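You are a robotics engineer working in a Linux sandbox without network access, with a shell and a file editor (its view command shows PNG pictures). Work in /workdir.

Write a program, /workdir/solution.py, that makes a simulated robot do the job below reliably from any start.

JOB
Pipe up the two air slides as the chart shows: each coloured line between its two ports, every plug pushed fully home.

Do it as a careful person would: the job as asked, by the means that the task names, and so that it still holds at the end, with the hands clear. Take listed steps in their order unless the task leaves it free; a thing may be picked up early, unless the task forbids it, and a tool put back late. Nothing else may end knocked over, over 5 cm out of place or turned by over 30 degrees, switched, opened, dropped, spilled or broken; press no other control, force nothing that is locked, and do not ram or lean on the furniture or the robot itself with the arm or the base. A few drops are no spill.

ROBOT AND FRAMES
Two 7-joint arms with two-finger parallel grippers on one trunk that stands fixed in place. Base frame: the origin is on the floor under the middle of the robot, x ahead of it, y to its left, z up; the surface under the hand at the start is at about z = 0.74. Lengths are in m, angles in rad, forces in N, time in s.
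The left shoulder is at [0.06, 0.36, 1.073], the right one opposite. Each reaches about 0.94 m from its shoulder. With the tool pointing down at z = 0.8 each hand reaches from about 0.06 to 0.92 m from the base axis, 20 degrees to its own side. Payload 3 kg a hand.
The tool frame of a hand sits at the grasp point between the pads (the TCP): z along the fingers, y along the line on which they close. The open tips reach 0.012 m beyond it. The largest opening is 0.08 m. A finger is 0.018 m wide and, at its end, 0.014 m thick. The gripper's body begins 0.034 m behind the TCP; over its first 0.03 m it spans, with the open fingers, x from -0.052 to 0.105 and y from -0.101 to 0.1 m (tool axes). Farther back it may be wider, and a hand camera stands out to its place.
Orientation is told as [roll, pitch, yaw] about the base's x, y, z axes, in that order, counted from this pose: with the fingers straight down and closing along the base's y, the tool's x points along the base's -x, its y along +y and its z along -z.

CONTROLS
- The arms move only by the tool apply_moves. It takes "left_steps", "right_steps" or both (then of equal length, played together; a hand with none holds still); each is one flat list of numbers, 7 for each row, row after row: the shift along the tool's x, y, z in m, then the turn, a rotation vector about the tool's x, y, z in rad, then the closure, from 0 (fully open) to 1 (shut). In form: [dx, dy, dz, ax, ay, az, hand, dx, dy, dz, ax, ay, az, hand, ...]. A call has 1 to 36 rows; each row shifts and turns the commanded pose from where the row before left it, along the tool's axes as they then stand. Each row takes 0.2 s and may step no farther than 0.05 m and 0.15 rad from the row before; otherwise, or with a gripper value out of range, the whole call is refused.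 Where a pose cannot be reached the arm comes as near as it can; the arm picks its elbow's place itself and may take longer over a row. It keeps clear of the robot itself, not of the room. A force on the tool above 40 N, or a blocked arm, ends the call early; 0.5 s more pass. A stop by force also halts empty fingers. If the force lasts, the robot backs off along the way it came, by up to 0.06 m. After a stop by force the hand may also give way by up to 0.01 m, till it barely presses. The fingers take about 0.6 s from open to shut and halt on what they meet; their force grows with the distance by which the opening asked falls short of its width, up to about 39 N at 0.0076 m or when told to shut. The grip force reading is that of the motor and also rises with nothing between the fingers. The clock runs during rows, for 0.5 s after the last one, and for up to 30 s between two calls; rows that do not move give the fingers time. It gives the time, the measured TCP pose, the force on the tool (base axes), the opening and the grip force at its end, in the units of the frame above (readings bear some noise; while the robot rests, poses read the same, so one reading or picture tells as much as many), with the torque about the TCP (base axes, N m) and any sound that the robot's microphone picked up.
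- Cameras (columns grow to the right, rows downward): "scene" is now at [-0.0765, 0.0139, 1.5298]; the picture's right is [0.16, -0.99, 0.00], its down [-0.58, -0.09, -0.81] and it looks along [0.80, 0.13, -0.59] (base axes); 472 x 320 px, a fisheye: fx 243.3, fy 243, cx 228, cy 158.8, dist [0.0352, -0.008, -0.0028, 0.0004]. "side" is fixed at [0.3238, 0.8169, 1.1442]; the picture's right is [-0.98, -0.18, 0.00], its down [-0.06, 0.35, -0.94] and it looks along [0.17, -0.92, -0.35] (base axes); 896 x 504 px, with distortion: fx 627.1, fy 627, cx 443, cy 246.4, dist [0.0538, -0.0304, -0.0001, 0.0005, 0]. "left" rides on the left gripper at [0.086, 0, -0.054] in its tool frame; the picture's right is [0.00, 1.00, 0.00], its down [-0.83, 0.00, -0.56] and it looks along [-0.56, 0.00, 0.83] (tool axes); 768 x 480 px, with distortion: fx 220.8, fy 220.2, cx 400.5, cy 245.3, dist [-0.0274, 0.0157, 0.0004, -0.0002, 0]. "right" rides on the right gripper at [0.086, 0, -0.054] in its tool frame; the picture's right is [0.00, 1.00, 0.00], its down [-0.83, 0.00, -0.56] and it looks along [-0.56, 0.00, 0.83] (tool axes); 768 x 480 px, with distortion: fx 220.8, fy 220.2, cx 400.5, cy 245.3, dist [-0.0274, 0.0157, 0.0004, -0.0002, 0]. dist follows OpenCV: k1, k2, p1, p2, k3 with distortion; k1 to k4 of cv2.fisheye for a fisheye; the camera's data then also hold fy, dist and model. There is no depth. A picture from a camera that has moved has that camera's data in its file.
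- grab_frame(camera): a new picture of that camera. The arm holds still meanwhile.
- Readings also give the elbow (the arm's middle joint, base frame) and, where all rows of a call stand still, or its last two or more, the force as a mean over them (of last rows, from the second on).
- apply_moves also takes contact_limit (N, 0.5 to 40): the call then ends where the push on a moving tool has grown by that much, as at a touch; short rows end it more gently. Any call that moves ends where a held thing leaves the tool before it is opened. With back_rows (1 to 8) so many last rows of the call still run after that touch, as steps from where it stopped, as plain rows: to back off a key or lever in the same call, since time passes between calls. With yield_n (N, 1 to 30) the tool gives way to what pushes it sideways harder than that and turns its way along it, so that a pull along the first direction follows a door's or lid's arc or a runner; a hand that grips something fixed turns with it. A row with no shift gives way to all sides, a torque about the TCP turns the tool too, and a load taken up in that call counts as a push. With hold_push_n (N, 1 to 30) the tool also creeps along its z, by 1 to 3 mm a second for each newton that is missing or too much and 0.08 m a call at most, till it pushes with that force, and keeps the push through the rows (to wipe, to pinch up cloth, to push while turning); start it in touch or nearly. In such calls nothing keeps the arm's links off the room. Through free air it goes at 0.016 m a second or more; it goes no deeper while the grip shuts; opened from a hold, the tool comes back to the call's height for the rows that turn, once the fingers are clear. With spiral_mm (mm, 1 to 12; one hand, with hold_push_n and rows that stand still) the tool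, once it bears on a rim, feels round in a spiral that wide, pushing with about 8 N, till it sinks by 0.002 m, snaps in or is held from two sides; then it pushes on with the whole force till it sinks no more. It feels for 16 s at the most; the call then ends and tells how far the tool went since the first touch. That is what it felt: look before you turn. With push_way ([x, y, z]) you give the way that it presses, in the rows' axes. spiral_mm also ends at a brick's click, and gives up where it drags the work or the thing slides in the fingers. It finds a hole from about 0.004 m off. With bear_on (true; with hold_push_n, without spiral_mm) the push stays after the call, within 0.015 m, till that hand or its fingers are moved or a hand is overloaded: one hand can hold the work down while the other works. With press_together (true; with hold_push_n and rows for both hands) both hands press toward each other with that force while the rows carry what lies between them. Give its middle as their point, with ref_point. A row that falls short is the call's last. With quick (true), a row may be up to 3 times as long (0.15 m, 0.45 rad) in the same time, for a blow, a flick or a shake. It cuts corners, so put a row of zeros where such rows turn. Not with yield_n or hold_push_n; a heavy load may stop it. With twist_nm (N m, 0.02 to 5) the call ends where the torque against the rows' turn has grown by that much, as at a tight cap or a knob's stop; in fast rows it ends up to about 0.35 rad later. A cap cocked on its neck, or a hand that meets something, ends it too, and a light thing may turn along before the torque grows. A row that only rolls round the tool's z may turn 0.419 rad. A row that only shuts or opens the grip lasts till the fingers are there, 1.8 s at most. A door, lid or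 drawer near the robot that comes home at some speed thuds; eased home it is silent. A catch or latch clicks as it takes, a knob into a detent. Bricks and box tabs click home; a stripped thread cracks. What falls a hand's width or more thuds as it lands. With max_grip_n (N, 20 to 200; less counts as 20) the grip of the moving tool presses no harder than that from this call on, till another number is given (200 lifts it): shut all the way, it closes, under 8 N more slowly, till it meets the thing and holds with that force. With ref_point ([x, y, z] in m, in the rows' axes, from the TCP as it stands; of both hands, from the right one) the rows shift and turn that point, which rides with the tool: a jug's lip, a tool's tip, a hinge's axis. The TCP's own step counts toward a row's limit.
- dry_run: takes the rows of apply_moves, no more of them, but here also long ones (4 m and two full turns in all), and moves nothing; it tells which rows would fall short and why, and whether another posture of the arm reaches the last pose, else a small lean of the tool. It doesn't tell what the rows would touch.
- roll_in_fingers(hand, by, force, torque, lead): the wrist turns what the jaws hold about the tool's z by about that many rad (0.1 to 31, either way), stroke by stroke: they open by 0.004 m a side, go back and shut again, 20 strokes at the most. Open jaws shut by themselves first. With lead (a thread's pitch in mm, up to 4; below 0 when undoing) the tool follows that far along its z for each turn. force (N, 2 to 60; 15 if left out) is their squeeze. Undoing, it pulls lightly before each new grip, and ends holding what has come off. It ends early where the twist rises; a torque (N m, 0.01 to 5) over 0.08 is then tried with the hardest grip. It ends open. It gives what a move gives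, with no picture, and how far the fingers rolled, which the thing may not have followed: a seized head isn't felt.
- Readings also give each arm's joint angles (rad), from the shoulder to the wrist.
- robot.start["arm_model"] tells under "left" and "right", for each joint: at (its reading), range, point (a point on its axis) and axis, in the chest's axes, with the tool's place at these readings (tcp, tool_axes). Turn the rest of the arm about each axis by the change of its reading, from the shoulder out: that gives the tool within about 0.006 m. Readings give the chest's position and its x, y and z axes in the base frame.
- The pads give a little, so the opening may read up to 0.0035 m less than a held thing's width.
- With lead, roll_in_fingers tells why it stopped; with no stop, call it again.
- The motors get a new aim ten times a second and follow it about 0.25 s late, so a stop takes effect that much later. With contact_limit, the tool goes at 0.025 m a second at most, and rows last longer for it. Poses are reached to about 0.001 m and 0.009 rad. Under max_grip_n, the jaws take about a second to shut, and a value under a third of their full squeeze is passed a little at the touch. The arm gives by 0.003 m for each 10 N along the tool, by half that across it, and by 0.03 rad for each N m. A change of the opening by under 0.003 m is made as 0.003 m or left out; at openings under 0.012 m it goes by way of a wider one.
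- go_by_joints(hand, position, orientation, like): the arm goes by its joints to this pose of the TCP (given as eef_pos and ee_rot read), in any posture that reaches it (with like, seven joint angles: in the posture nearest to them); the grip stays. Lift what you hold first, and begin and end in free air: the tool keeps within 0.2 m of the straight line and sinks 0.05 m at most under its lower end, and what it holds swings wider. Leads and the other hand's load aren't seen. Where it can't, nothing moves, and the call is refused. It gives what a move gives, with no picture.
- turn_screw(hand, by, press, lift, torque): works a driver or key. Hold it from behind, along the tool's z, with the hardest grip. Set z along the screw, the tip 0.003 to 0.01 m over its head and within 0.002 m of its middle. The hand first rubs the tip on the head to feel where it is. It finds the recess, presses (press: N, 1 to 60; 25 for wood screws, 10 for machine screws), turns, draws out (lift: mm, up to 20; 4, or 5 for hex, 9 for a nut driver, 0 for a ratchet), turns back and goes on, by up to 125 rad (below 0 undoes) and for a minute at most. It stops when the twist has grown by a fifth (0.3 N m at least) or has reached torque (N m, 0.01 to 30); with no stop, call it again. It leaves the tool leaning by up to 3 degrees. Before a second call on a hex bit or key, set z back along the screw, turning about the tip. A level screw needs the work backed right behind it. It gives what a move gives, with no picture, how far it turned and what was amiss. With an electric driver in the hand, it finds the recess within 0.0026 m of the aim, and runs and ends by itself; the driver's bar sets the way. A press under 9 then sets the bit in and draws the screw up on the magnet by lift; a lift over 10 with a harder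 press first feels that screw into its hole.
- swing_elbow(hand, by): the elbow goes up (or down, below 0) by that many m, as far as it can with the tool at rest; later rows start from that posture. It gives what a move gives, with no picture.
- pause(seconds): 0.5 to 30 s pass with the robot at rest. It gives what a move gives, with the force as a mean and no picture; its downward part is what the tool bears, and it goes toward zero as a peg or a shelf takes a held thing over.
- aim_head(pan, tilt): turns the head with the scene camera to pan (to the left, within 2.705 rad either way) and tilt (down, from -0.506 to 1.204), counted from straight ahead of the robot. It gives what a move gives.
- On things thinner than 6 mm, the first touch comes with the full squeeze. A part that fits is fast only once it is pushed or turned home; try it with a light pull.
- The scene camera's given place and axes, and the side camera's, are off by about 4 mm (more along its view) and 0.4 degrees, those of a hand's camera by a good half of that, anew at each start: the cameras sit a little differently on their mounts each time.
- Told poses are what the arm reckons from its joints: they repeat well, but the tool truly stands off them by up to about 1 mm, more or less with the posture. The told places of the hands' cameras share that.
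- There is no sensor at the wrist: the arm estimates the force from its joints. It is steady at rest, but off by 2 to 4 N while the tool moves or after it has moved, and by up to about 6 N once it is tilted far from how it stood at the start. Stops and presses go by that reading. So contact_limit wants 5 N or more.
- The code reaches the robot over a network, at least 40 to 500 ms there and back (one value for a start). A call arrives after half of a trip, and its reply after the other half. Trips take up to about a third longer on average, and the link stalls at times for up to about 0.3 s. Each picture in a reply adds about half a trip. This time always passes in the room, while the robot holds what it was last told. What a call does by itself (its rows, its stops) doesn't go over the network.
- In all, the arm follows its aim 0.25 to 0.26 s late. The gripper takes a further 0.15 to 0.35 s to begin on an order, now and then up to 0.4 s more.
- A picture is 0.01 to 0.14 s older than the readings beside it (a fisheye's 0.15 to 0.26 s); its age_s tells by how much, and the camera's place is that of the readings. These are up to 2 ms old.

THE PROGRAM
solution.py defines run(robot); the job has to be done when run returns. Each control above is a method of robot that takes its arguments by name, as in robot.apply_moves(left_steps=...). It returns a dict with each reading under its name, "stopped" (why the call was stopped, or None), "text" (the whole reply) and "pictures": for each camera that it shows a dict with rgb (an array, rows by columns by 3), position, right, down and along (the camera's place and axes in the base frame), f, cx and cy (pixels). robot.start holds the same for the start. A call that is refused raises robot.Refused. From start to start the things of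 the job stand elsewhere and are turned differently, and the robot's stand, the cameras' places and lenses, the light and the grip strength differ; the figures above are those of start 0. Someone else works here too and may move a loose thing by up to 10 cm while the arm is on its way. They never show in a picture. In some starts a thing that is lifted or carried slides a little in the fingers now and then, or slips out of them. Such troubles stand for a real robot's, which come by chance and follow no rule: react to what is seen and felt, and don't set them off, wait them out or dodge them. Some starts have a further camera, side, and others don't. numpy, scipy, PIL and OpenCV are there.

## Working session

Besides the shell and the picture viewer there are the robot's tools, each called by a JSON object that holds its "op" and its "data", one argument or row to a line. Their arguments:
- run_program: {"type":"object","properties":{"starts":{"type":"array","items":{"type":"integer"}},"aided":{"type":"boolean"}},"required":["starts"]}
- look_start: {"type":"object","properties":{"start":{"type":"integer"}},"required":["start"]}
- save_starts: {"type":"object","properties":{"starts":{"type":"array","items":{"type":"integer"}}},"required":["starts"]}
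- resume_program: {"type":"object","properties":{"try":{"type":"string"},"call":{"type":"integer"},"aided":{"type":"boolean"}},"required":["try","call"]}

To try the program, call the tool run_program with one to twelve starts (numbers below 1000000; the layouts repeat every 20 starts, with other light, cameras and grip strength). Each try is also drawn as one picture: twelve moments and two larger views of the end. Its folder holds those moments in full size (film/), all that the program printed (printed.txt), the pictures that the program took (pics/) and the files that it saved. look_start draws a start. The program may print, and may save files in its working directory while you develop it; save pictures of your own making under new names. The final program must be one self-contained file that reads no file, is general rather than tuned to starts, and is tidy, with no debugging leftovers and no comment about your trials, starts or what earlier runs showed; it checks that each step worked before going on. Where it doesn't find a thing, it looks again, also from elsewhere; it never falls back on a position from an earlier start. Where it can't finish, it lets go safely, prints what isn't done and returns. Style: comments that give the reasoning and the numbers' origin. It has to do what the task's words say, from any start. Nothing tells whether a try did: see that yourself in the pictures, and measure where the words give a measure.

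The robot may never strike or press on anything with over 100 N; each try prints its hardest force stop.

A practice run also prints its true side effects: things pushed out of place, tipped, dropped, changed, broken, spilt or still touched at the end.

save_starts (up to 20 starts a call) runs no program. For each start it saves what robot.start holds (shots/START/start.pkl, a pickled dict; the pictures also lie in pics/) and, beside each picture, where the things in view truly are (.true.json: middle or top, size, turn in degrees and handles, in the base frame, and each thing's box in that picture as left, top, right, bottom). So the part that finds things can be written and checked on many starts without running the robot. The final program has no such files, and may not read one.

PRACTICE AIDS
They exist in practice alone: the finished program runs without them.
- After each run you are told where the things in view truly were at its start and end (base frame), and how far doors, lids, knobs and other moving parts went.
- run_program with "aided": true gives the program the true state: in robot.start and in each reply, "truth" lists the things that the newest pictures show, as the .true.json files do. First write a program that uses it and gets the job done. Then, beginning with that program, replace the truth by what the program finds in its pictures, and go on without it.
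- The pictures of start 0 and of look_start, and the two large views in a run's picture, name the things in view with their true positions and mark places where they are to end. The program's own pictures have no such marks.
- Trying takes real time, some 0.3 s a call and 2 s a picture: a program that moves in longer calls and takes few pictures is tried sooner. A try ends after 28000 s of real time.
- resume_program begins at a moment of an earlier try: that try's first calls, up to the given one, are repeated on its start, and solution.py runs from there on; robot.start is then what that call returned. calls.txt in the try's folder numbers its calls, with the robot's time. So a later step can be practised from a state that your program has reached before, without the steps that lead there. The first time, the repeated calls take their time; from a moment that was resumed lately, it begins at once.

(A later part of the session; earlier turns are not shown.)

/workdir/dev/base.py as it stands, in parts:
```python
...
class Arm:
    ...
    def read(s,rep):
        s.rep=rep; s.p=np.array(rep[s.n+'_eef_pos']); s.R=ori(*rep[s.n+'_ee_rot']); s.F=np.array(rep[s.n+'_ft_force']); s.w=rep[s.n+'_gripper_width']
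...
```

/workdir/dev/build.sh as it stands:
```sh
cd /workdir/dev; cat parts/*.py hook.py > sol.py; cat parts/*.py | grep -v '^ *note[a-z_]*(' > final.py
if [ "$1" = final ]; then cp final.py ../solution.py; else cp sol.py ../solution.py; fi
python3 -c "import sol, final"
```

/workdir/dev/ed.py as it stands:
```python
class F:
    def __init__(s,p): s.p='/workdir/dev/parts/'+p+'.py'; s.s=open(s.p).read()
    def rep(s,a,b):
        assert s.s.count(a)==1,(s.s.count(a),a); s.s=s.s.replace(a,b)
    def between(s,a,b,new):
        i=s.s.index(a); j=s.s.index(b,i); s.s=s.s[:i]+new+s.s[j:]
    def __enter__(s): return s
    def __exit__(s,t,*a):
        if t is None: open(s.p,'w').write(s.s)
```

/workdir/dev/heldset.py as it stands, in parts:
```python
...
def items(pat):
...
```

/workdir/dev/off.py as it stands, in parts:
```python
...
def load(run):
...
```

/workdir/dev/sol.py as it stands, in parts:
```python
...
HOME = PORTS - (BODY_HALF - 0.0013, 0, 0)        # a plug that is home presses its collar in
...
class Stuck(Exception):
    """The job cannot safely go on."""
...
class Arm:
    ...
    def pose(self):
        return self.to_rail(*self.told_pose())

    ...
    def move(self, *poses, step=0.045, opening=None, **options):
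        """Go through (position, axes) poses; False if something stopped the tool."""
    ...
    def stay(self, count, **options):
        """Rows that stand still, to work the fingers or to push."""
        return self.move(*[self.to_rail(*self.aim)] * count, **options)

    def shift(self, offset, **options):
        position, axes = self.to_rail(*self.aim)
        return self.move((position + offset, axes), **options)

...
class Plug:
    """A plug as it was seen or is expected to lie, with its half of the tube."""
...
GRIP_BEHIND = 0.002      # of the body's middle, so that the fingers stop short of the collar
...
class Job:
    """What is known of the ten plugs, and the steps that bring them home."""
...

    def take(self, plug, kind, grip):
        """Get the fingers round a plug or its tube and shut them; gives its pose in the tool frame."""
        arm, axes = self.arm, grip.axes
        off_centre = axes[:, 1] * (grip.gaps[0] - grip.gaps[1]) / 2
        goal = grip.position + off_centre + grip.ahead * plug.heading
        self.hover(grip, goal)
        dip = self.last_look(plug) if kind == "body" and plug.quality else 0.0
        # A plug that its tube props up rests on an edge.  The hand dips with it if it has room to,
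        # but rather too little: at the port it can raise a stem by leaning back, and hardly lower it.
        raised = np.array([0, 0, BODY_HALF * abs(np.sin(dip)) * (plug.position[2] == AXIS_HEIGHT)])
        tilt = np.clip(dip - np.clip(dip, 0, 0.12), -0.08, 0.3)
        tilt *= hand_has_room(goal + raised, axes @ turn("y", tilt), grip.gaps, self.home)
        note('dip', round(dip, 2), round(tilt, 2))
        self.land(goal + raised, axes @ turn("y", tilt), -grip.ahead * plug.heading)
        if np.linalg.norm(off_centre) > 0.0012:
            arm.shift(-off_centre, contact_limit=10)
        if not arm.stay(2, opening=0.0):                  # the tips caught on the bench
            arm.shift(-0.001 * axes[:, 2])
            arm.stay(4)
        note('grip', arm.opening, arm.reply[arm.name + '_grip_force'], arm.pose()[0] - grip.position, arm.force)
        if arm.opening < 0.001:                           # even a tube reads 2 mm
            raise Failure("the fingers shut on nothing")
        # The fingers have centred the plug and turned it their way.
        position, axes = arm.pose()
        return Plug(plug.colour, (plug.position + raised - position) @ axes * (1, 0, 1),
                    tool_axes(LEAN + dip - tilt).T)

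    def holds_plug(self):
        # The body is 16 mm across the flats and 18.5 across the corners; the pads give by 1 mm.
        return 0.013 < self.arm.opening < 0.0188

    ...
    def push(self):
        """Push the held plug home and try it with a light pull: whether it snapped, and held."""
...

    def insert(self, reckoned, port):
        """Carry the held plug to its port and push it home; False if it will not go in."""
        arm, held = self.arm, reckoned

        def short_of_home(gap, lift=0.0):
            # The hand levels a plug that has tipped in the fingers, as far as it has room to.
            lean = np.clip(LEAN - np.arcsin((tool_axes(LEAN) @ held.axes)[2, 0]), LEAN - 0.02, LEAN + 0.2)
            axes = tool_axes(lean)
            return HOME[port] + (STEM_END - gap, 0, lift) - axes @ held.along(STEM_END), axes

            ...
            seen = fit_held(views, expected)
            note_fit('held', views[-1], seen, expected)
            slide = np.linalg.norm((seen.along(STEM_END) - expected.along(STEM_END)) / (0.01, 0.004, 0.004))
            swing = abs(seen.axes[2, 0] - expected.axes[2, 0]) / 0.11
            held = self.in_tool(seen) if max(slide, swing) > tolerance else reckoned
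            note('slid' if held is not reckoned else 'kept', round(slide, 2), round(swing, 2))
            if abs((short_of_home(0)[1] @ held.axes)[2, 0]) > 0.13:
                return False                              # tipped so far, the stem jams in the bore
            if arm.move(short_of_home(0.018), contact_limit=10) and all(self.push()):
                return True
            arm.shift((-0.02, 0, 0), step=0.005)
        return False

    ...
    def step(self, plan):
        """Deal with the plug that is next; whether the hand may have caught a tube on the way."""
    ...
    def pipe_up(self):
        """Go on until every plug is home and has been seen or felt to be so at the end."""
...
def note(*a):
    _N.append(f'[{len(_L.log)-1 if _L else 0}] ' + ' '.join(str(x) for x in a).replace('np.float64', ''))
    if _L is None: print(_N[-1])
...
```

{"op": "run_program", "data": {
  "starts": [60,62,64,65,67,68,89,72,79,133,114,126],
  "aided": true
}}

```text
start 60: the program ran to its end; ended at 824 s after 526 calls; force stops 0; side effects: none; picture: runs/014_start60/film.png
truly, at the start (base frame, m): yellow air line middle [0.448, 0.289, 0.743]; yellow plug middle [0.565, 0.342, 0.748], turned -85.0 degrees; yellow plug middle [0.573, 0.258, 0.748], turned -85.0 degrees; red air line middle [0.43, 0.083, 0.743]; red plug middle [0.547, 0.136, 0.748], turned -85.0 degrees; red plug middle [0.555, 0.052, 0.748], turned -85.0 degrees; green air line middle [0.412, -0.062, 0.743]; green plug middle [0.52, 0.008, 0.748], turned -76.0 degrees; green plug middle [0.54, -0.074, 0.748], turned -76.0 degrees; blue air line middle [0.46, -0.209, 0.743]; blue plug middle [0.563, -0.131, 0.748], turned -72.0 degrees; blue plug middle [0.589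, -0.211, 0.748], turned -73.0 degrees; black air line middle [0.408, -0.28, 0.744]; black plug middle [0.537, -0.284, 0.748], turned -110.0 degrees; black plug middle [0.506, -0.363, 0.748], turned -110.0 degrees; piping chart middle [0.864, 0.017, 0.873], turned -91.0 degrees
truly, at the end (base frame, m): yellow air line middle [0.498, 0.153, 0.766]; yellow plug middle [0.61, 0.253, 0.786], turned -90.0 degrees; yellow plug middle [0.61, 0.055, 0.786], turned -90.0 degrees; red air line middle [0.492, 0.151, 0.761]; red plug middle [0.61, 0.197, 0.786], turned -90.0 degrees; red plug middle [0.61, 0.105, 0.786], turned -90.0 degrees; green air line middle [0.53, -0.163, 0.774]; green plug middle [0.61, 0.005, 0.786], turned -90.0 degrees; green plug middle [0.61, -0.333, 0.786], turned -90.0 degrees; blue air line middle [0.492, -0.14, 0.761]; blue plug middle [0.61, -0.095, 0.786], turned -90.0 degrees; blue plug middle [0.61, -0.185, 0.786], turned -90.0 degrees; black air line middle [0.502, -0.16, 0.765]; black plug middle [0.61, -0.045, 0.786], turned -90.0 degrees; black plug middle [0.61, -0.276, 0.786], turned -92.0 degrees
Trying again: the plug could not be brought home.
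All ten plugs are home.
cpu 36 fails 2

start 62: the program ran to its end; ended at 746 s after 506 calls; force stops 0; side effects: none; picture: runs/014_start62/film.png
truly, at the start (base frame, m): yellow air line middle [0.541, 0.383, 0.743]; yellow plug middle [0.667, 0.41, 0.748], turned -97.0 degrees; yellow plug middle [0.657, 0.327, 0.748], turned -97.0 degrees; red air line middle [0.563, 0.205, 0.743]; red plug middle [0.682, 0.255, 0.748], turned -86.0 degrees; red plug middle [0.687, 0.171, 0.748], turned -86.0 degrees; green air line middle [0.546, 0.107, 0.743]; green plug middle [0.672, 0.132, 0.748], turned -98.0 degrees; green plug middle [0.661, 0.049, 0.748], turned -98.0 degrees; blue air line middle [0.51, 0.013, 0.743]; blue plug middle [0.637, -0.008, 0.748], turned -118.0 degrees; blue plug middle [0.597, -0.082, 0.748], turned -118.0 degrees; black air line middle [0.526, -0.139, 0.743]; black plug middle [0.651, -0.168, 0.748], turned -122.0 degrees; black plug middle [0.607, -0.239, 0.748], turned -122.0 degrees
truly, at the end (base frame, m): yellow air line middle [0.648, 0.254, 0.765]; yellow plug middle [0.76, 0.353, 0.786], turned -90.0 degrees; yellow plug middle [0.76, 0.155, 0.786], turned -90.0 degrees; red air line middle [0.642, 0.245, 0.761]; red plug middle [0.76, 0.297, 0.786], turned -90.0 degrees; red plug middle [0.76, 0.205, 0.786], turned -90.0 degrees; green air line middle [0.681, -0.064, 0.774]; green plug middle [0.76, 0.105, 0.786], turned -90.0 degrees; green plug middle [0.76, -0.233, 0.786], turned -90.0 degrees; blue air line middle [0.644, -0.048, 0.76]; blue plug middle [0.76, 0.005, 0.786], turned -90.0 degrees; blue plug middle [0.76, -0.085, 0.786], turned -89.0 degrees; black air line middle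 [0.653, -0.062, 0.762]; black plug middle [0.76, 0.055, 0.786], turned -90.0 degrees; black plug middle [0.76, -0.177, 0.786], turned -90.0 degrees
Trying again: the plug slipped out of the fingers.
All ten plugs are home.
cpu 50 fails 1

start 64: the program ran to its end; ended at 1031 s after 656 calls; force stops 0; side effects: none; picture: runs/014_start64/film.png
truly, at the start (base frame, m): yellow air line middle [0.508, 0.337, 0.743]; yellow plug middle [0.636, 0.321, 0.748], turned -116.0 degrees; yellow plug middle [0.599, 0.245, 0.748], turned -116.0 degrees; red air line middle [0.468, 0.143, 0.743]; red plug middle [0.597, 0.144, 0.748], turned -109.0 degrees; red plug middle [0.57, 0.064, 0.748], turned -109.0 degrees; green air line middle [0.504, -0.033, 0.743]; green plug middle [0.627, 0.005, 0.748], turned -92.0 degrees; green plug middle [0.625, -0.079, 0.748], turned -92.0 degrees; blue air line middle [0.483, -0.189, 0.743]; blue plug middle [0.593, -0.122, 0.748], turned -78.0 degrees; blue plug middle [0.611, -0.204, 0.748], turned -78.0 degrees; black air line middle [0.463, -0.373, 0.743]; black plug middle [0.563, -0.292, 0.748], turned -70.0 degrees; black plug middle [0.592, -0.371, 0.748], turned -70.0 degrees
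truly, at the end (base frame, m): yellow air line middle [0.548, 0.158, 0.765]; yellow plug middle [0.66, 0.253, 0.786], turned -90.0 degrees; yellow plug middle [0.66, 0.055, 0.786], turned -90.0 degrees; red air line middle [0.542, 0.153, 0.761]; red plug middle [0.66, 0.197, 0.786], turned -90.0 degrees; red plug middle [0.66, 0.105, 0.786], turned -90.0 degrees; green air line middle [0.58, -0.163, 0.774]; green plug middle [0.66, 0.005, 0.786], turned -90.0 degrees; green plug middle [0.661, -0.333, 0.786], turned -90.0 degrees; blue air line middle [0.542, -0.137, 0.76]; blue plug middle [0.66, -0.095, 0.786], turned -90.0 degrees; blue plug middle [0.661, -0.185, 0.786], turned -90.0 degrees; black air line middle [0.553, -0.161, 0.765]; black plug middle [0.66, -0.045, 0.786], turned -90.0 degrees; black plug middle [0.661, -0.277, 0.786], turned -90.0 degrees
Trying again: the plug slipped out of the fingers.
Trying again: the plug slipped out of the fingers.
Trying again: the plug could not be brought home.
All ten plugs are home.
cpu 54 fails 4

start 65: the program ran to its end; ended at 784 s after 533 calls; force stops 0; side effects: none; picture: runs/014_start65/film.png
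truly, at the start (base frame, m): yellow air line middle [0.545, 0.453, 0.743]; yellow plug middle [0.667, 0.411, 0.748], turned -128.0 degrees; yellow plug middle [0.615, 0.345, 0.748], turned -128.0 degrees; red air line middle [0.556, 0.173, 0.743]; red plug middle [0.657, 0.253, 0.748], turned -71.0 degrees; red plug middle [0.685, 0.174, 0.748], turned -71.0 degrees; green air line middle [0.518, 0.047, 0.743]; green plug middle [0.623, 0.121, 0.748], turned -74.0 degrees; green plug middle [0.646, 0.04, 0.748], turned -74.0 degrees; blue air line middle [0.544, -0.111, 0.743]; blue plug middle [0.651, -0.04, 0.748], turned -76.0 degrees; blue plug middle [0.672, -0.122, 0.748], turned -76.0 degrees; black air line middle [0.513, -0.218, 0.743]; black plug middle [0.63, -0.165, 0.748], turned -85.0 degrees; black plug middle [0.638, -0.249, 0.748], turned -85.0 degrees; piping chart middle [0.943, -0.046, 0.873], turned -84.0 degrees
truly, at the end (base frame, m): yellow air line middle [0.598, 0.256, 0.765]; yellow plug middle [0.71, 0.353, 0.786], turned -90.0 degrees; yellow plug middle [0.71, 0.155, 0.786], turned -90.0 degrees; red air line middle [0.592, 0.243, 0.762]; red plug middle [0.71, 0.297, 0.786], turned -90.0 degrees; red plug middle [0.71, 0.205, 0.786], turned -90.0 degrees; green air line middle [0.63, -0.063, 0.774]; green plug middle [0.71, 0.105, 0.786], turned -90.0 degrees; green plug middle [0.711, -0.233, 0.786], turned -90.0 degrees; blue air line middle [0.592, -0.04, 0.76]; blue plug middle [0.71, 0.005, 0.786], turned -90.0 degrees; blue plug middle [0.711, -0.085, 0.786], turned -90.0 degrees; black air line middle [0.603, -0.061, 0.765]; black plug middle [0.71, 0.055, 0.786], turned -90.0 degrees; black plug middle [0.71, -0.177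, 0.786], turned -90.0 degrees
Trying again: the plug slipped out of the fingers.
Trying again: the plug slipped out of the fingers.
Trying again: the plug slipped out of the fingers.
All ten plugs are home.
cpu 42 fails 3

start 67: the program ran to its end; ended at 943 s after 496 calls; force stops 0; side effects: none; picture: runs/014_start67/film.png
truly, at the start (base frame, m): yellow air line middle [0.338, 0.441, 0.743]; yellow plug middle [0.466, 0.429, 0.748], turned -114.0 degrees; yellow plug middle [0.432, 0.353, 0.748], turned -114.0 degrees; red air line middle [0.401, 0.296, 0.743]; red plug middle [0.518, 0.362, 0.748], turned -89.0 degrees; red plug middle [0.52, 0.278, 0.748], turned -89.0 degrees; green air line middle [0.379, 0.105, 0.743]; green plug middle [0.48, 0.186, 0.748], turned -70.0 degrees; green plug middle [0.507, 0.106, 0.748], turned -76.0 degrees; blue air line middle [0.323, -0.029, 0.743]; blue plug middle [0.452, 0.002, 0.748], turned -90.0 degrees; blue plug middle [0.438, -0.077, 0.748], turned -99.0 degrees; black air line middle [0.365, -0.201, 0.743]; black plug middle [0.484, -0.151, 0.748], turned -86.0 degrees; black plug middle [0.489, -0.235, 0.748], turned -86.0 degrees
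truly, at the end (base frame, m): yellow air line middle [0.448, 0.304, 0.766]; yellow plug middle [0.56, 0.403, 0.786], turned -90.0 degrees; yellow plug middle [0.56, 0.205, 0.786], turned -90.0 degrees; red air line middle [0.443, 0.29, 0.761]; red plug middle [0.56, 0.347, 0.786], turned -90.0 degrees; red plug middle [0.56, 0.255, 0.786], turned -90.0 degrees; green air line middle [0.48, -0.014, 0.775]; green plug middle [0.56, 0.155, 0.786], turned -90.0 degrees; green plug middle [0.56, -0.183, 0.786], turned -90.0 degrees; blue air line middle [0.442, 0.009, 0.761]; blue plug middle [0.56, 0.055, 0.786], turned -90.0 degrees; blue plug middle [0.56, -0.035, 0.786], turned -90.0 degrees; black air line middle [0.453, -0.012, 0.765]; black plug middle [0.56, 0.105, 0.786], turned -90.0 degrees; black plug middle [0.56, -0.127, 0.786], turned -90.0 degrees; fittings tub middle [0.895, -0.42, 0.785], turned -105.0 degrees
All ten plugs are home.
cpu 38 fails 0

start 68: the program ran to its end; ended at 794 s after 540 calls; force stops 0; side effects: none; picture: runs/014_start68/film.png
truly, at the start (base frame, m): yellow air line middle [0.37, 0.171, 0.744]; yellow plug middle [0.452, 0.269, 0.748], turned -56.0 degrees; yellow plug middle [0.497, 0.198, 0.748], turned -59.0 degrees; red air line middle [0.413, 0.084, 0.743]; red plug middle [0.528, 0.136, 0.748], turned -82.0 degrees; red plug middle [0.541, 0.055, 0.748], turned -86.0 degrees; green air line middle [0.411, -0.049, 0.743]; green plug middle [0.526, 0.01, 0.748], turned -82.0 degrees; green plug middle [0.538, -0.073, 0.748], turned -82.0 degrees; blue air line middle [0.395, -0.172, 0.744]; blue plug middle [0.512, -0.116, 0.748], turned -82.0 degrees; blue plug middle [0.52,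 -0.202, 0.748], turned -86.0 degrees; black air line middle [0.429, -0.259, 0.743]; black plug middle [0.549, -0.304, 0.748], turned -129.0 degrees; black plug middle [0.496, -0.37, 0.748], turned -129.0 degrees
truly, at the end (base frame, m): yellow air line middle [0.498, 0.156, 0.766]; yellow plug middle [0.61, 0.253, 0.786], turned -90.0 degrees; yellow plug middle [0.61, 0.055, 0.786], turned -90.0 degrees; red air line middle [0.492, 0.144, 0.762]; red plug middle [0.61, 0.197, 0.786], turned -90.0 degrees; red plug middle [0.61, 0.105, 0.786], turned -90.0 degrees; green air line middle [0.53, -0.163, 0.774]; green plug middle [0.61, 0.005, 0.786], turned -90.0 degrees; green plug middle [0.611, -0.333, 0.786], turned -90.0 degrees; blue air line middle [0.492, -0.139, 0.761]; blue plug middle [0.61, -0.095, 0.786], turned -90.0 degrees; blue plug middle [0.611, -0.185, 0.786], turned -90.0 degrees; black air line middle [0.503, -0.162, 0.765]; black plug middle [0.611, -0.045, 0.786], turned -90.0 degrees; black plug middle [0.611, -0.277, 0.786], turned -90.0 degrees
All ten plugs are home.
cpu 42 fails 0

start 89: the program ran to its end; ended at 687 s after 470 calls; force stops 0; side effects: none; picture: runs/014_start89/film.png
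truly, at the start (base frame, m): yellow air line middle [0.376, 0.273, 0.743]; yellow plug middle [0.485, 0.34, 0.748], turned -77.0 degrees; yellow plug middle [0.504, 0.258, 0.748], turned -77.0 degrees; red air line middle [0.422, 0.217, 0.744]; red plug middle [0.547, 0.185, 0.748], turned -123.0 degrees; red plug middle [0.501, 0.115, 0.748], turned -124.0 degrees; green air line middle [0.446, 0.058, 0.745]; green plug middle [0.567, 0.114, 0.748], turned -93.0 degrees; green plug middle [0.563, 0.031, 0.748], turned -93.0 degrees; blue air line middle [0.417, -0.039, 0.743]; blue plug middle [0.541, -0.006, 0.748], turned -94.0 degrees; blue plug middle [0.535, -0.089, 0.748], turned -94.0 degrees; black air line middle [0.431, -0.316, 0.743]; black plug middle [0.501, -0.207, 0.748], turned -52.0 degrees; black plug middle [0.553, -0.273, 0.748], turned -52.0 degrees; piping chart middle [0.876, -0.034, 0.873], turned -88.0 degrees
truly, at the end (base frame, m): yellow air line middle [0.498, 0.203, 0.764]; yellow plug middle [0.61, 0.303, 0.786], turned -90.0 degrees; yellow plug middle [0.609, 0.105, 0.786], turned -90.0 degrees; red air line middle [0.491, 0.2, 0.763]; red plug middle [0.61, 0.247, 0.786], turned -90.0 degrees; red plug middle [0.61, 0.155, 0.786], turned -90.0 degrees; green air line middle [0.531, -0.117, 0.775]; green plug middle [0.61, 0.055, 0.786], turned -90.0 degrees; green plug middle [0.611, -0.283, 0.786], turned -90.0 degrees; blue air line middle [0.492, -0.09, 0.761]; blue plug middle [0.61, -0.045, 0.786], turned -90.0 degrees; blue plug middle [0.611, -0.135, 0.786], turned -90.0 degrees; black air line middle [0.503, -0.111, 0.766]; black plug middle [0.61, 0.005, 0.786], turned -90.0 degrees; black plug middle [0.611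, -0.227, 0.786], turned -90.0 degrees
All ten plugs are home.
cpu 34 fails 0

start 72: the program ran to its end; ended at 756 s after 489 calls; force stops 0; side effects: none; picture: runs/014_start72/film.png
truly, at the start (base frame, m): yellow air line middle [0.5, 0.196, 0.743]; yellow plug middle [0.617, 0.248, 0.748], turned -85.0 degrees; yellow plug middle [0.624, 0.164, 0.748], turned -85.0 degrees; red air line middle [0.428, 0.01, 0.743]; red plug middle [0.52, 0.094, 0.748], turned -71.0 degrees; red plug middle [0.559, 0.019, 0.749], turned -63.0 degrees; green air line middle [0.5, 0.007, 0.744]; green plug middle [0.629, 0.01, 0.748], turned -109.0 degrees; green plug middle [0.602, -0.073, 0.748], turned -107.0 degrees; blue air line middle [0.488, -0.226, 0.743]; blue plug middle [0.608, -0.178, 0.748], turned -87.0 degrees; blue plug middle [0.612, -0.262, 0.748], turned -87.0 degrees; black air line middle [0.381, -0.305, 0.742]; black plug middle [0.509, -0.291, 0.748], turned -103.0 degrees; black plug middle [0.491, -0.373, 0.748], turned -103.0 degrees
truly, at the end (base frame, m): yellow air line middle [0.548, 0.107, 0.764]; yellow plug middle [0.66, 0.203, 0.786], turned -90.0 degrees; yellow plug middle [0.66, 0.005, 0.786], turned -90.0 degrees; red air line middle [0.542, 0.093, 0.762]; red plug middle [0.66, 0.147, 0.786], turned -90.0 degrees; red plug middle [0.66, 0.055, 0.786], turned -90.0 degrees; green air line middle [0.58, -0.213, 0.774]; green plug middle [0.66, -0.045, 0.786], turned -90.0 degrees; green plug middle [0.661, -0.383, 0.786], turned -90.0 degrees; blue air line middle [0.542, -0.188, 0.761]; blue plug middle [0.66, -0.145, 0.786], turned -90.0 degrees; blue plug middle [0.661, -0.235, 0.786], turned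 -90.0 degrees; black air line middle [0.553, -0.211, 0.765]; black plug middle [0.66, -0.095, 0.786], turned -90.0 degrees; black plug middle [0.661, -0.327, 0.786], turned -90.0 degrees
All ten plugs are home.
cpu 37 fails 0

start 79: the program ran to its end; ended at 688 s after 480 calls; force stops 0; side effects: none; picture: runs/014_start79/film.png
truly, at the start (base frame, m): yellow air line middle [0.428, 0.308, 0.742]; yellow plug middle [0.543, 0.365, 0.748], turned -83.0 degrees; yellow plug middle [0.555, 0.282, 0.748], turned -83.0 degrees; red air line middle [0.565, 0.26, 0.743]; red plug middle [0.689, 0.294, 0.748], turned -94.0 degrees; red plug middle [0.683, 0.21, 0.748], turned -94.0 degrees; green air line middle [0.521, 0.038, 0.743]; green plug middle [0.624, 0.115, 0.748], turned -72.0 degrees; green plug middle [0.65, 0.035, 0.748], turned -72.0 degrees; blue air line middle [0.457, -0.093, 0.743]; blue plug middle [0.564, -0.022, 0.748], turned -75.0 degrees; blue plug middle [0.585, -0.103, 0.748], turned -75.0 degrees; black air line middle [0.518, -0.194, 0.743]; black plug middle [0.646, -0.203, 0.748], turned -113.0 degrees; black plug middle [0.614, -0.28, 0.748], turned -113.0 degrees
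truly, at the end (base frame, m): yellow air line middle [0.598, 0.256, 0.765]; yellow plug middle [0.71, 0.353, 0.786], turned -90.0 degrees; yellow plug middle [0.71, 0.155, 0.786], turned -90.0 degrees; red air line middle [0.592, 0.252, 0.761]; red plug middle [0.71, 0.297, 0.786], turned -90.0 degrees; red plug middle [0.71, 0.205, 0.786], turned -90.0 degrees; green air line middle [0.63, -0.064, 0.774]; green plug middle [0.71, 0.105, 0.786], turned -90.0 degrees; green plug middle [0.711, -0.233, 0.786], turned -90.0 degrees; blue air line middle [0.592, -0.038, 0.762]; blue plug middle [0.71, 0.005, 0.786], turned -90.0 degrees; blue plug middle [0.711, -0.085, 0.786], turned -90.0 degrees; black air line middle [0.603, -0.061, 0.764]; black plug middle [0.71, 0.055, 0.786], turned -90.0 degrees; black plug middle [0.711, -0.177, 0.786], turned -90.0 degrees
All ten plugs are home.
cpu 39 fails 0

start 133: the program ran to its end; ended at 1719 s after 1128 calls; force stops 1, the hardest at 40 N; side effects: none; picture: runs/014_start133/film.png
truly, at the start (base frame, m): yellow air line middle [0.509, 0.318, 0.743]; yellow plug middle [0.636, 0.342, 0.748], turned -98.0 degrees; yellow plug middle [0.624, 0.259, 0.748], turned -98.0 degrees; red air line middle [0.496, 0.119, 0.743]; red plug middle [0.605, 0.188, 0.748], turned -77.0 degrees; red plug middle [0.624, 0.106, 0.748], turned -77.0 degrees; green air line middle [0.483, -0.017, 0.743]; green plug middle [0.597, 0.043, 0.748], turned -81.0 degrees; green plug middle [0.61, -0.04, 0.748], turned -81.0 degrees; blue air line middle [0.415, -0.068, 0.744]; blue plug middle [0.522, 0.002, 0.748], turned -76.0 degrees; blue plug middle [0.543, -0.079, 0.748], turned -76.0 degrees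; black air line middle [0.406, -0.242, 0.743]; black plug middle [0.534, -0.232, 0.748], turned -104.0 degrees; black plug middle [0.514, -0.313, 0.748], turned -104.0 degrees
truly, at the end (base frame, m): yellow air line middle [0.548, 0.207, 0.765]; yellow plug middle [0.66, 0.303, 0.786], turned -90.0 degrees; yellow plug middle [0.66, 0.105, 0.786], turned -90.0 degrees; red air line middle [0.542, 0.201, 0.761]; red plug middle [0.66, 0.247, 0.786], turned -90.0 degrees; red plug middle [0.66, 0.155, 0.786], turned -90.0 degrees; green air line middle [0.606, -0.121, 0.774]; green plug middle [0.66, 0.055, 0.786], turned -89.0 degrees; green plug middle [0.66, -0.282, 0.786], turned 87.0 degrees; blue air line middle [0.606, -0.153, 0.792]; blue plug middle [0.66, -0.045, 0.786], turned 91.0 degrees; blue plug middle [0.661, -0.135, 0.786], turned -90.0 degrees; black air line middle [0.556, -0.123, 0.762]; black plug middle [0.66, 0.005, 0.786], turned -90.0 degrees; black plug middle [0.661, -0.227, 0.786], turned -90.0 degrees
Trying again: the plug has been moved.
Trying again: the plug has been moved.
Trying again: the plug could not be brought home.
Trying again: the plug could not be brought home.
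Trying again: the plug could not be brought home.
Trying again: the plug slipped out of the fingers.
Trying again: the plug could not be brought home.
Trying again: the plug could not be brought home.
Trying again: the plug slipped out of the fingers.
All ten plugs are home.
cpu 101 fails 15

start 114: the program ran to its end; ended at 1213 s after 687 calls; force stops 0; side effects: none; picture: runs/014_start114/film.png
truly, at the start (base frame, m): yellow air line middle [0.423, 0.375, 0.743]; yellow plug middle [0.552, 0.38, 0.748], turned -107.0 degrees; yellow plug middle [0.527, 0.299, 0.748], turned -107.0 degrees; red air line middle [0.387, 0.089, 0.744]; red plug middle [0.516, 0.103, 0.748], turned -104.0 degrees; red plug middle [0.495, 0.019, 0.748], turned -100.0 degrees; green air line middle [0.459, 0.002, 0.743]; green plug middle [0.579, 0.045, 0.748], turned -96.0 degrees; green plug middle [0.582, -0.039, 0.748], turned -89.0 degrees; blue air line middle [0.461, -0.028, 0.744]; blue plug middle [0.588, 0.003, 0.748], turned -96.0 degrees; blue plug middle [0.577, -0.081, 0.748], turned -97.0 degrees; black air line middle [0.439, -0.304, 0.743]; black plug middle [0.524, -0.208, 0.748], turned -60.0 degrees; black plug middle [0.565, -0.281, 0.748], turned -60.0 degrees
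truly, at the end (base frame, m): yellow air line middle [0.499, 0.205, 0.762]; yellow plug middle [0.61, 0.303, 0.786], turned -90.0 degrees; yellow plug middle [0.61, 0.105, 0.786], turned -90.0 degrees; red air line middle [0.491, 0.205, 0.762]; red plug middle [0.61, 0.247, 0.786], turned -90.0 degrees; red plug middle [0.61, 0.155, 0.786], turned -90.0 degrees; green air line middle [0.532, -0.116, 0.771]; green plug middle [0.61, 0.055, 0.786], turned -90.0 degrees; green plug middle [0.611, -0.283, 0.786], turned -90.0 degrees; blue air line middle [0.499, -0.118, 0.762]; blue plug middle [0.611, -0.045, 0.786], turned -90.0 degrees; blue plug middle [0.611, -0.135, 0.786], turned -90.0 degrees; black air line middle [0.503, -0.11, 0.764]; black plug middle [0.61, 0.005, 0.786], turned -90.0 degrees; black plug middle [0.611, -0.227, 0.786], turned -90.0 degrees
Trying again: the plug could not be brought home.
All ten plugs are home.
cpu 75 fails 2

start 126: the program ran to its end; ended at 942 s after 512 calls; force stops 0; side effects: none; picture: runs/014_start126/film.png
truly, at the start (base frame, m): yellow air line middle [0.53, 0.244, 0.743]; yellow plug middle [0.656, 0.271, 0.748], turned -97.0 degrees; yellow plug middle [0.646, 0.187, 0.748], turned -97.0 degrees; red air line middle [0.483, -0.015, 0.744]; red plug middle [0.605, -0.002, 0.748], turned -96.0 degrees; red plug middle [0.596, -0.085, 0.748], turned -96.0 degrees; green air line middle [0.564, -0.063, 0.743]; green plug middle [0.678, 0.003, 0.748], turned -83.0 degrees; green plug middle [0.689, -0.08, 0.748], turned -83.0 degrees; blue air line middle [0.422, -0.16, 0.742]; blue plug middle [0.526, -0.084, 0.748], turned -73.0 degrees; blue plug middle [0.551, -0.164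, 0.748], turned -73.0 degrees; black air line middle [0.511, -0.341, 0.743]; black plug middle [0.64, -0.333, 0.748], turned -106.0 degrees; black plug middle [0.617, -0.414, 0.748], turned -106.0 degrees
truly, at the end (base frame, m): yellow air line middle [0.598, 0.106, 0.764]; yellow plug middle [0.71, 0.203, 0.786], turned -90.0 degrees; yellow plug middle [0.71, 0.005, 0.786], turned -90.0 degrees; red air line middle [0.592, 0.112, 0.763]; red plug middle [0.71, 0.147, 0.786], turned -90.0 degrees; red plug middle [0.71, 0.055, 0.786], turned -90.0 degrees; green air line middle [0.63, -0.215, 0.774]; green plug middle [0.71, -0.045, 0.786], turned -90.0 degrees; green plug middle [0.711, -0.383, 0.786], turned -90.0 degrees; blue air line middle [0.592, -0.189, 0.761]; blue plug middle [0.711, -0.145, 0.786], turned -90.0 degrees; blue plug middle [0.711, -0.235, 0.786], turned -90.0 degrees; black air line middle [0.603, -0.211, 0.765]; black plug middle [0.711, -0.095, 0.786], turned -90.0 degrees; black plug middle [0.711, -0.327, 0.786], turned -90.0 degrees
All ten plugs are home.
cpu 54 fails 0
```

```bash
cd /workdir/dev; python3 brief.py 014; grep -E "check3|PORT 3" -A0 ../runs/014_start89/notes.txt | cut -c1-200; grep -A8 "PORT 3" ../runs/014_start89/notes.txt | tail -9 | cut -c1-200; python3 - <<'E'
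import pickle
log=pickle.load(open('/workdir/runs/014_start89/log.pkl','rb')); last=None
for c,(n,kw,r) in enumerate(log):
    t=r.get('truth')
    if not t: continue
    t=t['things'] if isinstance(t,dict) else t
    for x in t:
        if x['name']=='yellow plug' and abs(x['centre'][1]-0.105)<0.005 and x['centre'][0]>0.6:
            s=(x['centre'],x['yaw'],x.get('tilt'))
            if s!=last: print(c,s); last=s
E
```

```text
014_start114 1212s  7> replan@78 9> 5> 8+ 3> 0+ 1+ replan@273 9> 4+ 3+ replan@372 5> 7+ 6t:2.1@444 2(dip0.13)+ 5- FAIL@517(0.0629] None)> FAIL@520(brought home) 6t:1.5@537 5:0.4@546+ 9:0.4@581(dip0.1)+ 6t:1.3@615> 6+
014_start126 942s  5> 8+ replan@111 3> 1+ 0+ 2+ 5> 7+ 6+ 9> 4+ 5+ 9+ 3:0.4@462+
014_start133 1718s  5> 7+ 8+ 9> 3> 1+ 2+ 4+ 0+ 3t:1.4@332 moved@342 search@342 search@352 6:1.0@375 6:0.9@384 FAIL@389(been moved) 3t:1.4@405 6:1.2@416 3t:1.4@427> 3+ 6t:1.2@486 6:1.2@495 FAIL@500(been moved) 6t:1.2@514 6t:1.2@523> 6:1.2@546 6:1.2@555 slid@573- slid@584-- FAIL@600(] None)> FAIL@603(brought home) 6:0.4@617(dip-0.34) FAIL@632(0.0491] None)> FAIL@635(brought home) 6:0.7@649 6:0.7@658(dip-0.33) FAIL@673(0.0493] None)> FAIL@676(brought home) 6:1.1@694 9:0.9@703 5 FAIL@723(the fingers) replan@736 5:0.5@745(dip0.14)+ 6:1.0@783 6:1.0@792(dip-0.33) FAIL@808(0.0498] None)> FAIL@811(brought home) 6:1.4@825 6:1.4@834(dip-0.27) FAIL@850(0.0512] None)> FAIL@853(brought home) 6:1.6@867 6:1.7@876(dip-0.32)> 9:1.7@901 6 FAIL@918(the fingers) 9:0.4@932+ moved@966 search@966 6t:3.3@985>! give@992 moved@1007 6t:2.0@1016> give@1030 6+ FAIL@1074(check 7)-
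014_start60 824s  9> 6+ 7+ 5> 8+ 5+ 1+ 2+ 4+ 0> 3+ 0+ 9:0.5@435 slid@452 FAIL@452(0.0569] None)> FAIL@455(brought home) 9:0.5@473+ give@499
014_start62 745s  5:0.3@54> 2+ 8+ replan@142 5 FAIL@161(the fingers) 9> 7+ 6+ 4+ 3+ 1+ 0+ replan@389 9:0.7@400 5t:1.2@411 5:1.2@420+ 9:0.4@457+
014_start64 1031s  9> 7 FAIL@85(the fingers) 5> 4+ 1+ 3> 0+ 8 STOP@265 FAIL@265(the fingers) replan@278 9> 6+ 7:0.3@347+ 8:0.5@380+ 5- slid@441-- FAIL@457(] None)> FAIL@460(brought home) 5:0.6@477+ 9+ 3> 2+ 3+
014_start65 784s  1 FAIL@62(the fingers) 9> 6+ 0+ 7+ 5> 8+ 5:0.3@264+ 2+ 4 FAIL@339(the fingers) 3+ 1:0.4@385 FAIL@393(the fingers) 1:0.7@407 1:0.7@416+ 4:0.4@449+ 9:0.6@484+
014_start67 943s  6+ replan@92 7+ 5> 8+ 9> 4+ replan@255 3:0.5@264+ 1+ 2+ 0+ 9:0.6@397 5+ 9:0.6@447+
014_start68 793s  9> 7+ 6+ 5> 8+ 5+ 1> 2+ 4+ 0+ 3t:1.2@366 9:0.5@377+ replan@413 3t:1.2@422 3t:1.2@431> 3:0.5@455+ give@478 give@482 1+
014_start72 756s  7+ 6+ 9> 4+ 8+ moved@206 9> 5:0.4@244+ 9+ 3> 1+ 2 slid@394+ 0+ 3:0.3@441+
014_start79 687s  7+ 5> 8+ 4+ 1+ 2+ 0+ 9> 6+ moved@331 5:0.3@340(dip0.04)- slid@367+ replan@384 9+ 3:0.3@430+
014_start89 686s  6+ 7+ 5> 8+ 9> 5+ 4+ 1+ replan@309 9:0.5@322+ 2+ 3:0.3@390+ 0 slid@440+
[390] PORT 3 left yellow [-0.1101  0.2721  0.008 ] 0.3 q 1.07 body 0.32 [0.0171 0.0131]  0.0 ahead 0.04 clean yaw 0.3 0
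--
[455]   check3 q 1.10 d [-0.1  0.2 -0.5] [0.02 0.02 0.01] tip [-0.1  0.5 -1.1] true_err [ 1.  -0.6 -0.3]
[390] PORT 3 left yellow [-0.1101  0.2721  0.008 ] 0.3 q 1.07 body 0.32 [0.0171 0.0131]  0.0 ahead 0.04 clean yaw 0.3 0
[394]   hover q 1.07 d [ 0.8  0.5 -0.2] [ 0.01  0.06 -0.01] tip [ 0.8  0.5 -1.7] true_err [ 1.2 -0.2 -0. ]
[394] dip 0.0 0.0
[399] grip 0.017 42.1 [-0.0001  0.0001  0.0008] [ 0.2017 -0.5994 -2.5   ]
[407]   held q 0.73 d [-2.9  0.2 -0. ] [ 0.01  0.02 -0.01] tip [-2.9 -0.  -0.6] true_err [ 2.7 -0.7 -0.4]
[407] kept 0.33 0.21
[409] push True [-0.0093  0.0952  0.0556] [-1.3974 -0.904  -2.3   ] 0.017 601.9
[410] tug True 0.0 [ 1.4037 -1.296  -2.6   ]
[416] plan 0:0.4
409 ([0.609, 0.105, 0.787], -90.0, 88)
433 ([0.609, 0.105, 0.786], -90.0, 89)
```

View /workdir/runs/014_start133/film.png

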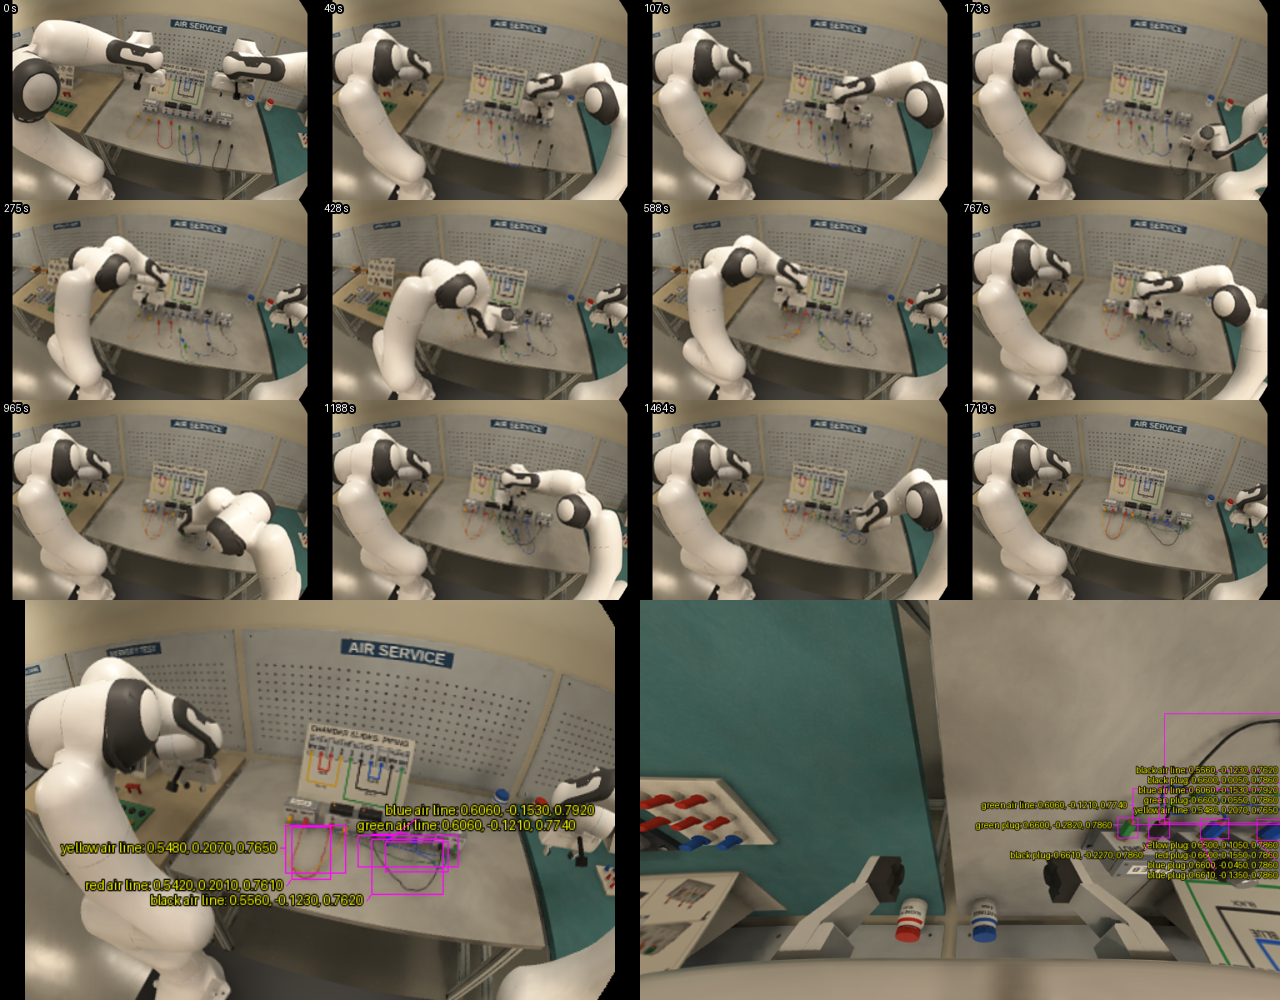

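```bash
cd /workdir/dev; cat rs.py; python3 - <<'E'
import pickle,glob,numpy as np
rows=[]
for d in sorted(glob.glob('../runs/01[1-4]_*')):
    log=pickle.load(open(d+'/log.pkl','rb')); ev=pickle.load(open(d+'/events.pkl','rb'))
    rail={e['arm']['name']:e['arm']['rail'] for e in ev}
    for c,(n,kw,r) in enumerate(log):
        if kw.get('hold_push_n')==26 and 'snap' in r['text']:
            h='left' if 'left_steps' in kw else 'right'; p=np.array(r[h+'_eef_pos']); t=r['truth']; t=t['things'] if isinstance(t,dict) else t
            t=[x for x in t if x['name'].endswith('plug') and abs(x['centre'][1]-p[1])<0.01 and abs(x['centre'][0]-p[0])<0.02]
            if not t: continue
            q=p-rail[h][:3]; x=q[0]*np.cos(rail[h][3])+q[1]*np.sin(rail[h][3])
            rows.append((x*1000,q[2]*1000,(round(t[0]['centre'][0]*1000)+15)%50-25,d[-12:],c))
rows.sort(); a=np.array([r[:3] for r in rows]); print(len(a))
for lo in range(-19,-3):
    s=a[(a[:,0]>=lo)&(a[:,0]<lo+1)]
    if len(s): print(lo,dict(zip(*map(np.ndarray.tolist,np.unique(s[:,2],return_counts=True)))))
for r in rows:
    if r[2]<0 or r[0]>-11: print('%.1f %.1f %d %s %d'%r)
E
```

```text
"""run summary: python3 rs.py 007"""
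import sys,glob,pickle,numpy as np,re
np.set_printoptions(suppress=True,precision=3,linewidth=200)
for d in sorted(glob.glob(f'/workdir/runs/{sys.argv[1]}*')):
    log=pickle.load(open(d+'/log.pkl','rb')); print('==',d.split('/')[-1]); out=[]
    for i,(n,kw,rep) in enumerate(log):
        s=rep.get('stopped')
        if s and 'hold_push_n' not in kw and 'contact_limit' not in kw:
            h='left' if 'left_steps' in kw else 'right'
            out.append((i,'STOP '+s[11:75]+f" {rep[h+'_eef_pos']} {rep[h+'_ee_rot']}"))
        h=[l for l in rep.get('text','').split('\n') if 'heard' in l and l!='heard: snap']
        if h: out.append((i,' '.join(h)))
    for l in open(d+'/notes.txt'):
        if re.search(sys.argv[2] if len(sys.argv)>2 else 'FAIL|PORT|moved|search',l): out.append((int(l[1:l.index(']')]),l[l.index(']')+2:].rstrip()[:150].replace('array','')))
    for i,s in sorted(out,key=lambda x:x[0]): print(i,s)
480
-19 {0.0: 1}
-18 {0.0: 2}
-17 {0.0: 2, 1.0: 3}
-16 {0.0: 4, 1.0: 1}
-15 {0.0: 28, 1.0: 9}
-14 {0.0: 150, 1.0: 40}
-13 {-1.0: 1, 0.0: 127, 1.0: 49}
-12 {0.0: 35, 1.0: 9}
-11 {0.0: 7, 1.0: 3}
-10 {-1.0: 1, 0.0: 3}
-6 {1.0: 1}
-12.1 54.4 -1 014_start133 951
-11.0 55.1 0 /011_start24 217
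-10.9 60.0 0 /013_start83 136
-10.8 55.7 0 /011_start24 273
-10.8 55.6 0 /011_start24 340
-10.7 55.6 1 /013_start93 99
-10.4 55.0 1 /011_start54 96
-10.4 55.3 0 /014_start62 345
-10.3 55.6 1 /014_start65 190
-10.3 56.1 0 /011_start66 406
-10.2 55.8 0 /013_start93 286
-9.8 55.3 0 /011_start24 435
-9.6 55.7 0 014_start126 165
-9.6 55.5 0 /012_start63 167
-9.3 55.6 -1 /014_start89 409
-5.6 60.6 1 /013_start93 853
```

```bash
cd /workdir/dev; python3 - <<'E'
from ed import F
with F('9_run') as f:
    f.rep('''            if arm.move(short_of_home(0.018), contact_limit=10) and all(self.push()):
                return True
''','''            if arm.move(short_of_home(0.018), contact_limit=10) and all(self.push()):
                self.push_from_behind(port)
                return True
''')
    f.rep('''    def insert(self, reckoned, port):
''','''    def push_from_behind(self, port):
        """Fingers that have slid forward meet the collar too soon; they then grip anew and push again."""
        arm = self.arm
        ahead = arm.pose()[0][0] - (HOME[port, 0] - GRIP_BEHIND)
        if ahead > 0.0035:
            note('regrip', ahead)
            arm.stay(2, opening=arm.opening + 0.006)
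            arm.shift((-ahead, 0, 0))
            arm.stay(2, opening=0.0)
            self.push()

    def insert(self, reckoned, port):
''')
    f.rep('''        # The fingers have centred the plug and turned it their way.
''','''        if dip < -0.12 and raised.any() and self.holds_plug():
            self.flatten(raised)
            dip, raised = 0.0, 0.0
        # The fingers have centred the plug and turned it their way.
''')
    f.rep('''    def take(self, plug, kind, grip):
''','''    def flatten(self, raised):
        """Press a plug that points upward down on the bench, in a grip so light that it swivels."""
        arm = self.arm
        arm.stay(2, opening=arm.opening - 0.0005)
        note('light', arm.opening, arm.reply[arm.name + '_grip_force'], arm.pose()[0], arm.force)
        arm.shift(-raised - (0, 0, 0.003), step=0.001, contact_limit=12)
        note('flat', arm.opening, arm.reply[arm.name + '_grip_force'], arm.pose()[0], arm.force, arm.reply['stopped'])
        arm.shift((0, 0, 0.002))
        arm.stay(2, opening=0.0)

    def take(self, plug, kind, grip):
''')
E
sh build.sh
cat > resume.py <<'E'
"""python3 resume.py RUN CALL STEPS [extra code]: solution.py that goes on from that call with the job's state restored"""
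import sys,pickle,base64
run,call,steps=sys.argv[1],int(sys.argv[2]),int(sys.argv[3])
ev=pickle.load(open(f'/workdir/runs/{run}/events.pkl','rb')); log=pickle.load(open(f'/workdir/runs/{run}/log.pkl','rb'))
e=min([e for e in ev if e['kind']=='scene'],key=lambda e:abs(e['call']-call)); arms={x['arm']['name']:x['arm'] for x in ev}
print('scene',e['call'],[(c,log[c][0]) for c in range(call-3,call+2)])
open('/workdir/solution.py','w').write(open('sol.py').read()+f'''
import base64 as _b
_e,_arms=_pk.loads(_b.b64decode({base64.b64encode(pickle.dumps((e,arms)))!r}))
def _P(d):
    p=Plug(d['colour'],d['position'],d['axes'],d['quality']); p.tube=d['tube']; return p
def _run(robot):
    j=Job(robot); j.chart='yellow red red yellow green black blue blue black green'.split()
    for a in j.arms: a.rail,a.mount,a.bias=(_arms[a.name][k] for k in('rail','mount','bias'))
    j.arm=j.arms[_e['arm']['name']=='right']
    for d in _e['loose']: j.loose[d['colour']].append(_P(d))
    j.home={{k:_P(d) for k,d in _e['home'].items()}}
    serve=j.serve; step=j.step; n=[0]
    def s1(*a): n[0]+=1; return serve(*a)
    def s2(*a):
        if n[0]>={steps}: raise Stuck('done')
        return step(*a)
    j.serve=s1; j.step=s2
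    {sys.argv[4] if len(sys.argv)>4 else ''}
    try: j.pipe_up()
    except Stuck: pass
    print('\\n'.join(x[:170] for x in _N if ' plan ' not in x and ' spot ' not in x))
''')
E
python3 resume.py 014_start133 614 1; sed -n '612,618p' ../runs/014_start133/calls.txt | cut -c1-100
```

```text
scene 616 [(611, 'apply_moves'), (612, 'grab_frame'), (613, 'apply_moves'), (614, 'grab_frame'), (615, 'apply_moves')]
612 943.0 s grab_frame
613 944.5 s apply_moves
614 944.5 s grab_frame
615 945.8 s apply_moves
616 945.9 s grab_frame
617 947.5 s dry_run
618 949.5 s apply_moves
```

{"op": "resume_program", "data": {
  "try": "014_start133",
  "call": 615,
  "aided": true
}}

```text
start 133: the program ran to its end; ended at 991 s after 35 calls; force stops 0; side effects: none; picture: runs/015_start133/film.png
truly, at the start (base frame, m): yellow air line middle [0.509, 0.318, 0.743]; yellow plug middle [0.636, 0.342, 0.748], turned -98.0 degrees; yellow plug middle [0.624, 0.259, 0.748], turned -98.0 degrees; red air line middle [0.496, 0.119, 0.743]; red plug middle [0.605, 0.188, 0.748], turned -77.0 degrees; red plug middle [0.624, 0.106, 0.748], turned -77.0 degrees; green air line middle [0.483, -0.017, 0.743]; green plug middle [0.597, 0.043, 0.748], turned -81.0 degrees; green plug middle [0.61, -0.04, 0.748], turned -81.0 degrees; blue air line middle [0.415, -0.068, 0.744]; blue plug middle [0.522, 0.002, 0.748], turned -76.0 degrees; blue plug middle [0.543, -0.079, 0.748], turned -76.0 degrees; black air line middle [0.406, -0.242, 0.743]; black plug middle [0.534, -0.232, 0.748], turned -104.0 degrees; black plug middle [0.514, -0.313, 0.748], turned -104.0 degrees
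truly, at the end (base frame, m): yellow air line middle [0.548, 0.207, 0.765]; yellow plug middle [0.66, 0.303, 0.786], turned -90.0 degrees; yellow plug middle [0.66, 0.105, 0.786], turned -90.0 degrees; red air line middle [0.542, 0.201, 0.761]; red plug middle [0.66, 0.247, 0.786], turned -90.0 degrees; red plug middle [0.66, 0.155, 0.786], turned -90.0 degrees; green air line middle [0.559, -0.028, 0.765]; green plug middle [0.66, 0.055, 0.786], turned -90.0 degrees; green plug middle [0.55, 0.011, 0.749], turned -9.0 degrees; blue air line middle [0.544, -0.095, 0.768]; blue plug middle [0.66, -0.045, 0.786], turned -90.0 degrees; blue plug middle [0.661, -0.135, 0.786], turned -90.0 degrees; black air line middle [0.515, -0.275, 0.753]; black plug middle [0.501, -0.156, 0.748], turned -28.0 degrees; black plug middle [0.661, -0.227, 0.786], turned -90.0 degrees; piping chart middle [0.922, 0.121, 0.873], turned -93.0 degrees
[9] PORT 6 right blue [-0.0568 -0.0462  0.008 ] 0.13 q 1.14 body 0.0 [0.0171 0.0171]  0.0 ahead 0.0 clean yaw 0.13 0
[13]   hover q 1.09 d [1.4 0.3 3.3] [ 0.02 -0.11 -0.02] tip [-0.2 -0.1  6.3] true_err [ 1.1  0.7 -0.7]
[13] dip -0.33 -0.08
[16] grip 0.0172 22.2 [-0.0003 -0.0001  0.0052] [-1.2002 -1.1998 -0.5   ]
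[17] light 0.0179 4.0 [-0.059  -0.0466  0.0219] [-1.1002 -1.2999 -0.4   ]
[18] flat 0.0183 4.0 [-0.0576 -0.046   0.0167] [ 1.4998 -1.6002  3.3   ] None
[28]   held q 0.61 d [2.1 0.6 1. ] [ 0.02 -0.06  0.01] tip [2.1 0.9 2.5] true_err [ 1.7  0.  -0.3]
[28] kept 0.7 0.55
[30] push True [-0.0137 -0.0549  0.0535] [-1.4    -0.2998 -0.9   ] 0.0175 983.4
[31] tug True 0.0 [ 1.8001  0.7998 -0.8   ]
cpu 3 fails 0
```

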